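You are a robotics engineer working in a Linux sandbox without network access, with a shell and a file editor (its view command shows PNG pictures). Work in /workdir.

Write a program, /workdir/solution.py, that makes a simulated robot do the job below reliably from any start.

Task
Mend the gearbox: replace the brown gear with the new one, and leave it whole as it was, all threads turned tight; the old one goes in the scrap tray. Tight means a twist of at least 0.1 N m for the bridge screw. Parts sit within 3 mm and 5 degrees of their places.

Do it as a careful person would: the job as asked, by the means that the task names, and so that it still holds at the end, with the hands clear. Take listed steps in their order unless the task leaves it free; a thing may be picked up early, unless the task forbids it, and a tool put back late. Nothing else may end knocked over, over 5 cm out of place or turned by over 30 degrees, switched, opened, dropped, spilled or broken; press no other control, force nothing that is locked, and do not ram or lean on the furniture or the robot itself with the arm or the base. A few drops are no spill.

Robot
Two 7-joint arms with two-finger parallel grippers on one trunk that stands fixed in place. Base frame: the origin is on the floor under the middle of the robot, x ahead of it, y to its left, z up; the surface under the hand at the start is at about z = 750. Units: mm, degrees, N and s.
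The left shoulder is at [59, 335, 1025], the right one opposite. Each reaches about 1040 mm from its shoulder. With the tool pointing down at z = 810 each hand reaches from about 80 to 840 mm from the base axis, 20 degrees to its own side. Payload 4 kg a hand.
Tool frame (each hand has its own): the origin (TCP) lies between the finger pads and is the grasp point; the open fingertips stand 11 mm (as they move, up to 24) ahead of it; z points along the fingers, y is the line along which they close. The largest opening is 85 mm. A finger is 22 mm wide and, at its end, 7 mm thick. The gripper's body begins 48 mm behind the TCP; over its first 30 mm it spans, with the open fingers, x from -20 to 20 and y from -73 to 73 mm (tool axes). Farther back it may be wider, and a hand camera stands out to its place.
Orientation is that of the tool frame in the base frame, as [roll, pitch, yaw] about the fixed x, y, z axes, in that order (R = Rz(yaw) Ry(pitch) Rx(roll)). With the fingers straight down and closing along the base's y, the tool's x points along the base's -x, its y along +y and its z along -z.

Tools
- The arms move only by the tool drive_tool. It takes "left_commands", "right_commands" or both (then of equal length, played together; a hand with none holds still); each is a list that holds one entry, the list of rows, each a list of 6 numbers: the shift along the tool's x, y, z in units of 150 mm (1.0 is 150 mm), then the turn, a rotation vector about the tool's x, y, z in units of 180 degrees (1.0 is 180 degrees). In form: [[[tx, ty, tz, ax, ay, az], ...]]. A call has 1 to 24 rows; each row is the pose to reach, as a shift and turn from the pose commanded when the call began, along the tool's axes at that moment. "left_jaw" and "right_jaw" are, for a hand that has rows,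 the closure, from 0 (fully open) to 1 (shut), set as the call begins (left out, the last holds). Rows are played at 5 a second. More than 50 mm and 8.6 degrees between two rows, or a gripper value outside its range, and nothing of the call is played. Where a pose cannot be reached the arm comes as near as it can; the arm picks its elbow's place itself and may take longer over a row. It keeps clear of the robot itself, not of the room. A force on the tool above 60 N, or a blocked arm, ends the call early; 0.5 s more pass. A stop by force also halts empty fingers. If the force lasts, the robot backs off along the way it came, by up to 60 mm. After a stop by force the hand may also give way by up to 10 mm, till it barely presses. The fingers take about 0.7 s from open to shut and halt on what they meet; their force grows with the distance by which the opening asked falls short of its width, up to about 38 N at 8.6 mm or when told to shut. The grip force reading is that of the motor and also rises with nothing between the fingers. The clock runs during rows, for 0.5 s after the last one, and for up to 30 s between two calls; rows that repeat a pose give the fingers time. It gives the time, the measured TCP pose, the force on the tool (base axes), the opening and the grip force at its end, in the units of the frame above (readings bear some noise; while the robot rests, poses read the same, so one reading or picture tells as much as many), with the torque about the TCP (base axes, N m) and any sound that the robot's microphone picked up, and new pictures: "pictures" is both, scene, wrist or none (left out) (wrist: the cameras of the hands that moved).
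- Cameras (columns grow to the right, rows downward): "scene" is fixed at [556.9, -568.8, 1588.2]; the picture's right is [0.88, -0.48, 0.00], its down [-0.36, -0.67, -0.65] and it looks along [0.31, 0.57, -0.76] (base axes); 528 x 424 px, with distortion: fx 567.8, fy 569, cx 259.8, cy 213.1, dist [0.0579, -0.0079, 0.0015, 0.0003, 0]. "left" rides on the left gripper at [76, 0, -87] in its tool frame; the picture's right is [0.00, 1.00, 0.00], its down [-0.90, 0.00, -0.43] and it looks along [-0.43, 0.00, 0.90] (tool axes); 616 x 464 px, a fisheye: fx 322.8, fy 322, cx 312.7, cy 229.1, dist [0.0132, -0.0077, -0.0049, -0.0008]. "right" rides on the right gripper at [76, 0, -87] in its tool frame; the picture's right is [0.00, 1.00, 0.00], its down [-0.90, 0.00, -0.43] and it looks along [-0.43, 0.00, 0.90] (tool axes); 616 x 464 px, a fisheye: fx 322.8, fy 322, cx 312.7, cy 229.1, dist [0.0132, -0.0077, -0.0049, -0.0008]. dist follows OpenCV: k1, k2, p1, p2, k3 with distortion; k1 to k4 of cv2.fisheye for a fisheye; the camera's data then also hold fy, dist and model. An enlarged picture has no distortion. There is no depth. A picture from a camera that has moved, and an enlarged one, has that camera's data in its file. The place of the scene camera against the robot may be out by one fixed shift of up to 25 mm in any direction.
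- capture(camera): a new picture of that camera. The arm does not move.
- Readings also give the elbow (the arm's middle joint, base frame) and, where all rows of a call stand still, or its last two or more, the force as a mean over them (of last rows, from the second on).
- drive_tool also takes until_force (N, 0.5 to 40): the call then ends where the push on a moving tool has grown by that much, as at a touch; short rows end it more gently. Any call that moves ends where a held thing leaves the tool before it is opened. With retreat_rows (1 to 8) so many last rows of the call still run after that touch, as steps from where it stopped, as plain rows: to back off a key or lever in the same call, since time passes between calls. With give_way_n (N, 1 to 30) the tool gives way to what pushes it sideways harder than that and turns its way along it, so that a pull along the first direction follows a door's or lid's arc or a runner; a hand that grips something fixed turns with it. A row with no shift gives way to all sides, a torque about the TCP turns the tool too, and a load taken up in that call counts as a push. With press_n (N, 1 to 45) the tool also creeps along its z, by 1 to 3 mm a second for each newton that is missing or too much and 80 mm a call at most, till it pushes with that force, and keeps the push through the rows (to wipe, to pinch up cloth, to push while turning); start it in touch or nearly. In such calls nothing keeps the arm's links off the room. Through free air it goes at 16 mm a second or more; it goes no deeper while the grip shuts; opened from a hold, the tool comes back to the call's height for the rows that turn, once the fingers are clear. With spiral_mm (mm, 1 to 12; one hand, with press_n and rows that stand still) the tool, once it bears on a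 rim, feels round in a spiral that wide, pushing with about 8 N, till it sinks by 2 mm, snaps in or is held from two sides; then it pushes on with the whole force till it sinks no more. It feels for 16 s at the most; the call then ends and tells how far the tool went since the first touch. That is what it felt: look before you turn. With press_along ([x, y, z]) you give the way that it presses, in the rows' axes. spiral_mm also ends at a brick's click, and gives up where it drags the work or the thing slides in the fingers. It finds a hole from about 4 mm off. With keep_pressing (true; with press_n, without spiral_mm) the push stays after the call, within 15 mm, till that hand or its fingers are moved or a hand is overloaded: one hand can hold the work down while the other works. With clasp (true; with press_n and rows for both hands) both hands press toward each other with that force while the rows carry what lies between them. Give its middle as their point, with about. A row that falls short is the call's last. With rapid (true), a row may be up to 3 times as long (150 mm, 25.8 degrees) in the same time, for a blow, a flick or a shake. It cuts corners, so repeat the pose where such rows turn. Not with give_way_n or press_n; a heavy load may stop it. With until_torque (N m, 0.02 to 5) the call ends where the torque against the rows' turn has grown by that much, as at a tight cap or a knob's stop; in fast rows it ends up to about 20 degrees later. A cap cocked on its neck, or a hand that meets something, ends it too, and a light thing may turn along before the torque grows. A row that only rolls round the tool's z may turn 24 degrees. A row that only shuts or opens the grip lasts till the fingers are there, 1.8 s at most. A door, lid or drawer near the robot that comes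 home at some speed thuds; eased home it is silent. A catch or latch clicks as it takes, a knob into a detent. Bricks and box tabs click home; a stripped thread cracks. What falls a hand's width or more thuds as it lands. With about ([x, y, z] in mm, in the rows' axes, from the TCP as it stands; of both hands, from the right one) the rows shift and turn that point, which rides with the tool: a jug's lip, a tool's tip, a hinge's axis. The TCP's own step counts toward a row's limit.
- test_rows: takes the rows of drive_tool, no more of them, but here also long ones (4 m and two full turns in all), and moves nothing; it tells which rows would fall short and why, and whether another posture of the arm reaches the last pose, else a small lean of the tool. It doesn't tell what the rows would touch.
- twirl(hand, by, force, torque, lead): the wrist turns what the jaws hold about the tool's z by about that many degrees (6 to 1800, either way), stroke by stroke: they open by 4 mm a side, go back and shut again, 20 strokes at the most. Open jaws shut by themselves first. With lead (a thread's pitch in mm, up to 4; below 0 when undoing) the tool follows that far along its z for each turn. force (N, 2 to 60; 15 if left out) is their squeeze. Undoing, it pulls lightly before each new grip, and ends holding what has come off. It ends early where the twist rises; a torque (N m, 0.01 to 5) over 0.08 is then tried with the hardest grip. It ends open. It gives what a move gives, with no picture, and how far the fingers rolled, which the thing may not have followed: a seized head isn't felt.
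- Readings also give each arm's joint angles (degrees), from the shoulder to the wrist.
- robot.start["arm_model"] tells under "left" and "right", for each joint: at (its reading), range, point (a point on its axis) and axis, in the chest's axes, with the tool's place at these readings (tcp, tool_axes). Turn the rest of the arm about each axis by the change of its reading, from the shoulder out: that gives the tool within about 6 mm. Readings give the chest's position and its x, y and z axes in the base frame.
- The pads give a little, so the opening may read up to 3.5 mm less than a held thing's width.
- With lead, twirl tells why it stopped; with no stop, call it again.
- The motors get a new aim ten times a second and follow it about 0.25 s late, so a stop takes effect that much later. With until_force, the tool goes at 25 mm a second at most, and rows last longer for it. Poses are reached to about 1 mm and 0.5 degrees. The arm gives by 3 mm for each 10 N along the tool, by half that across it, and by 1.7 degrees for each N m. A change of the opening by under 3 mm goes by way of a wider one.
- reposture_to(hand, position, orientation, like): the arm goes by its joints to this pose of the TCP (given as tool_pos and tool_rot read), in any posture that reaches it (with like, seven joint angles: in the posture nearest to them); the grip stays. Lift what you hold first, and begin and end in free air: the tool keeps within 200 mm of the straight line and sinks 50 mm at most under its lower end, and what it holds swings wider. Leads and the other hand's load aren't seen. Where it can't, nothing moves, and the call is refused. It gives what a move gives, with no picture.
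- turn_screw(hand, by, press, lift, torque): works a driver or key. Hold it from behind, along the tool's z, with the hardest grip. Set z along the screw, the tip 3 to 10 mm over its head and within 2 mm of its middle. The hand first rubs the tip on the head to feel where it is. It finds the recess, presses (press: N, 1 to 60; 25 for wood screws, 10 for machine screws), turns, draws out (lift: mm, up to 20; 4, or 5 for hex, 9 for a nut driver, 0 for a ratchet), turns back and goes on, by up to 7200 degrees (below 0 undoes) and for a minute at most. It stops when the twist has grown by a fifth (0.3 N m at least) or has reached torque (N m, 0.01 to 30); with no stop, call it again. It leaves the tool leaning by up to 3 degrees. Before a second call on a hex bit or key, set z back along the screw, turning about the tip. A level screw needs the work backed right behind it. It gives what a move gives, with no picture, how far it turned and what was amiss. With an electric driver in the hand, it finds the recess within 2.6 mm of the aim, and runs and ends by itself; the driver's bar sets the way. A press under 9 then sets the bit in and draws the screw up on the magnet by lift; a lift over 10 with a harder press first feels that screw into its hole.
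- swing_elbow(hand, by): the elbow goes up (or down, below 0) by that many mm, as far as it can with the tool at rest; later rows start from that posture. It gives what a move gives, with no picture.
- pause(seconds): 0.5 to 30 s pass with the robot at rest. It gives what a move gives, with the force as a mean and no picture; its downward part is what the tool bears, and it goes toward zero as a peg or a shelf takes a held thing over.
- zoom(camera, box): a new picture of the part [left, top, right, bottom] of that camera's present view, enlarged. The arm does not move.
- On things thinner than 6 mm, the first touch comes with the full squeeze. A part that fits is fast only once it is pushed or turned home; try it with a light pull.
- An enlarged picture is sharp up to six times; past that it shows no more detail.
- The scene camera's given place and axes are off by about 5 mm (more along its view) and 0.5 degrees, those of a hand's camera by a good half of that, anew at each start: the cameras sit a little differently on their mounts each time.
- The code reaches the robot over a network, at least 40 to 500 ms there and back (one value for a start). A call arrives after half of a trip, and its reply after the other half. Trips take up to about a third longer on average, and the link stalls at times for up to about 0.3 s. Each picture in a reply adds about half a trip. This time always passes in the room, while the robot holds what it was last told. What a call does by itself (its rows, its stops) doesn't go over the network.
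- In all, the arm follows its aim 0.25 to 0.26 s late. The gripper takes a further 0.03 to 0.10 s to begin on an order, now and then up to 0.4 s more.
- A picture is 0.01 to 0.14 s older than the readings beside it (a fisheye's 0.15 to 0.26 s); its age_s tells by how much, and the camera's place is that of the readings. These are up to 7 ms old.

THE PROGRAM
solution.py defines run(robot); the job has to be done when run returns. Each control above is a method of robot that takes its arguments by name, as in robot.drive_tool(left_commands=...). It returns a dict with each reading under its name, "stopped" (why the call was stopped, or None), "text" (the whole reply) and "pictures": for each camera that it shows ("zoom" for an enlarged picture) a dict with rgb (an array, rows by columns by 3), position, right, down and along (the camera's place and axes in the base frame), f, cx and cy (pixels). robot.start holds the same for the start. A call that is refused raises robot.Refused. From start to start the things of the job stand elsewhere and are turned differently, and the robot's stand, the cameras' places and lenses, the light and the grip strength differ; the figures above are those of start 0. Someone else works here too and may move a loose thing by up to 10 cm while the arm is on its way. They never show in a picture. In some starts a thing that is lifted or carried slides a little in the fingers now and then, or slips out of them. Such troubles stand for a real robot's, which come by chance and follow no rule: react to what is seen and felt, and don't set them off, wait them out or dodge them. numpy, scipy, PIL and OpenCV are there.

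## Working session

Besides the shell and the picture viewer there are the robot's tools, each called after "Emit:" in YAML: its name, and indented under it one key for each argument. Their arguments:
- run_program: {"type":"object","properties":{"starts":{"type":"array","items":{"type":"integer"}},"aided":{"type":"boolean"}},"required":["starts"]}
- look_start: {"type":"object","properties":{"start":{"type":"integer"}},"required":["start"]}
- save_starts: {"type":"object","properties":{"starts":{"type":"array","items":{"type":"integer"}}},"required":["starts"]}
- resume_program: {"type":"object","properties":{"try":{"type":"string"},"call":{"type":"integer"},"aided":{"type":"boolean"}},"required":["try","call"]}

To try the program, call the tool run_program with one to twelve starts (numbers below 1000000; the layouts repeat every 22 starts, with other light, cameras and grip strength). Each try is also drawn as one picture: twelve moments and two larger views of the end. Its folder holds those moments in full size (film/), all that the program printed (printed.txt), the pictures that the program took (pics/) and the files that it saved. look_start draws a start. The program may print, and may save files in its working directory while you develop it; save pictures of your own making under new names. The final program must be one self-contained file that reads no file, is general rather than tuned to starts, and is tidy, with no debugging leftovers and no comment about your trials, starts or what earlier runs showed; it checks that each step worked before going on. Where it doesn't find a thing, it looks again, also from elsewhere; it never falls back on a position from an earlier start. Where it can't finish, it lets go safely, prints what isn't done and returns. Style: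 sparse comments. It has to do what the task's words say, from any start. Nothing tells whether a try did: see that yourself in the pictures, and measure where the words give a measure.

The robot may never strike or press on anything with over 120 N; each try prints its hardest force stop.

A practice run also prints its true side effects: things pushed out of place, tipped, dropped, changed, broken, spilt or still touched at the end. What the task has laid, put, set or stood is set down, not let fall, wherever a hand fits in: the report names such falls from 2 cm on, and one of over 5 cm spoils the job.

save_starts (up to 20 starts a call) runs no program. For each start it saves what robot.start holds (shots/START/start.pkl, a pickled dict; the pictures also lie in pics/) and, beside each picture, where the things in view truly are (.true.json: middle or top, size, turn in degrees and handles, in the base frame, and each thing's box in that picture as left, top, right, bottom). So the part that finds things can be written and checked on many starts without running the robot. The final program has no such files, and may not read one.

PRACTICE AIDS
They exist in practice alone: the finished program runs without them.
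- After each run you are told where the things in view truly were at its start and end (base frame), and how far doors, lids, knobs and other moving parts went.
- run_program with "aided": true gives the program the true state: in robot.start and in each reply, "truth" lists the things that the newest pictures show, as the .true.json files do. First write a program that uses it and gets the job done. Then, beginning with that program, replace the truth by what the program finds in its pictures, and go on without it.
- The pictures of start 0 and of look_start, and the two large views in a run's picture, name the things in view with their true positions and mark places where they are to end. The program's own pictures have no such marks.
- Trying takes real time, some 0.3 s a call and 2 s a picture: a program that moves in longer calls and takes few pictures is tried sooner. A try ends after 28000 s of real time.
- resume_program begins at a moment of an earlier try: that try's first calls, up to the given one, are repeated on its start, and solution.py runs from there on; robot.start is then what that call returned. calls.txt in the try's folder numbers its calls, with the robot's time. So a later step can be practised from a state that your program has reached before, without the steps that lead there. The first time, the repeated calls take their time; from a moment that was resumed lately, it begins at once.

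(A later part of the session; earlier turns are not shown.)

View /workdir/v/a.png

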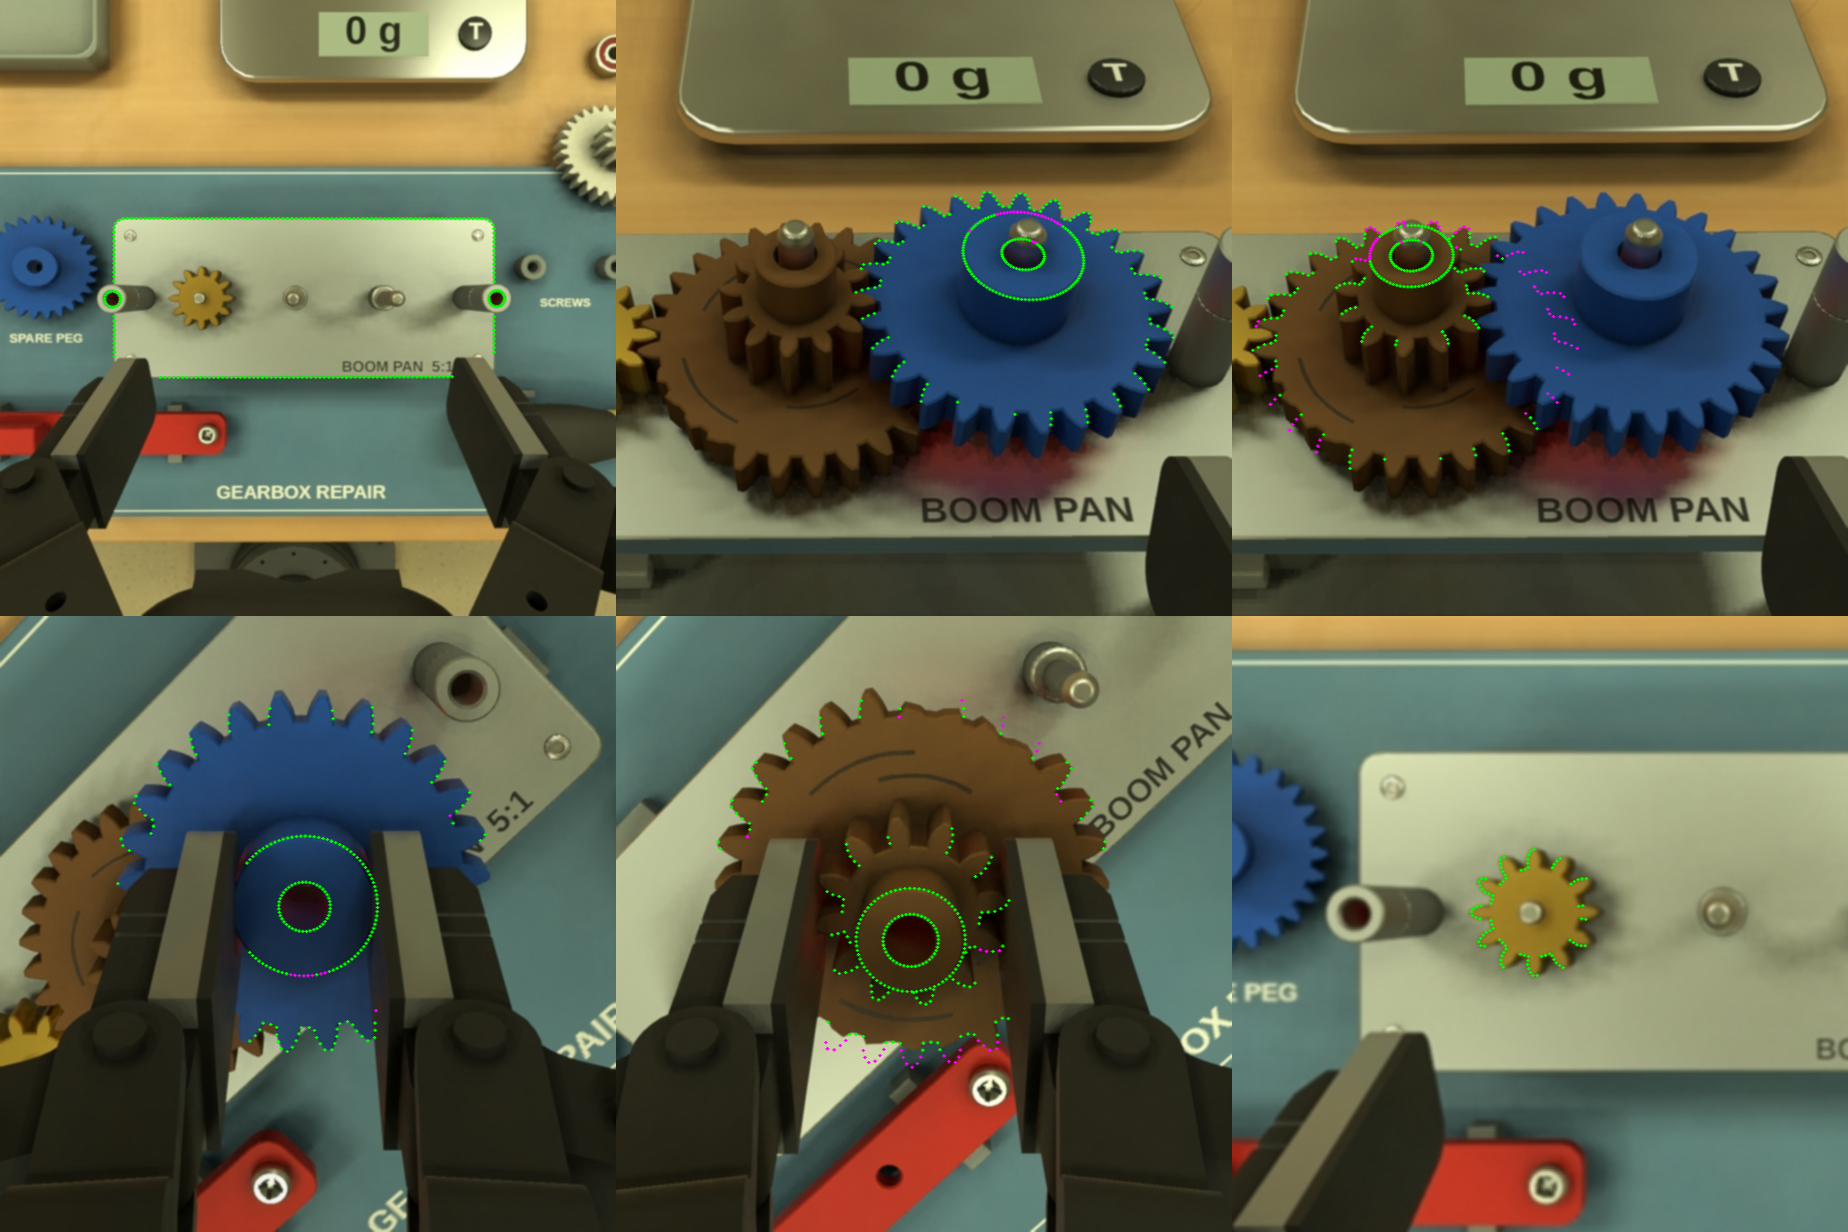

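```bash
cd /workdir; sed -i "s/; xx=np.nonzero.*/; print('  ',yy[(yy>60)\&(yy<190)])/" t8.py; python t8.py
```

```text
010_start2 [(array([-27., 161.,   0.]), 90.0, 62, 86), (array([-4.32, -0.93,  0.  ]), 1.7, 30, 158)]
  tray [(array([ -5., 261., -66.]), 90.0, 100, 108)]
  rests None
  gear [array([ 1., -1.]), array([ 90., 228.])]
  gear [array([-1., -2.]), array([ 93., 149.]), array([ 93., 116.])]
   [ 68  69  70  71  72  73  74  75  76  77  78 168 169 170 171 172 173 174 175]
010_start17 [(array([-24.5, 222. ,   0. ]), 90.0, 82, 87), (array([-1.37,  2.23,  0.  ]), 2.3, 26, 152)]
  tray [(array([ -7., 262., -66.]), 90.0, 98, 108)]
  rests None
  gear [array([ 0., -1.]), array([97., 56.])]
  gear [array([-1., -1.]), array([99., 93.])]
   [ 70  71  72  73  74  75  76  77  78  79  80 170 171 172 173 174 175 176 177]
010_start19 [(array([-15., 199.,   0.]), 180.0, 86, 88), (array([-0.52, -0.93,  0.  ]), 1.0, 24, 158)]
  tray [(array([ -7. , 260.5, -66. ]), 90.0, 97, 108)]
  rests None
  gear [array([ 1., -7.]), array([-270.,  138.]), array([-216.,  147.])]
  gear [array([-1., -5.]), array([ 70., 223.]), array([ 68., 191.])]
   [ 69  70  71  72  73  74  75  76  77  78  79 169 170 171 172 173 174 175 176]
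010_start14 [(array([-14.5, 208.5,   0. ]), 0.0, 85, 85), (array([-0.5,  1.5,  0. ]), 180.0, 23, 157)]
  tray [(array([ -6. , 263.5, -66. ]), 90.0, 99, 108)]
  rests None
  gear [array([0., 2.]), array([ 53., -94.]), array([-280.,  -91.])]
  gear [array([ 55., -54.]), array([ 55., -86.]), array([ -9., -69.])]
   [ 71  72  73  74  75  76  77  78  79  80 170 171 172 173 174 175 176 177 178]
```

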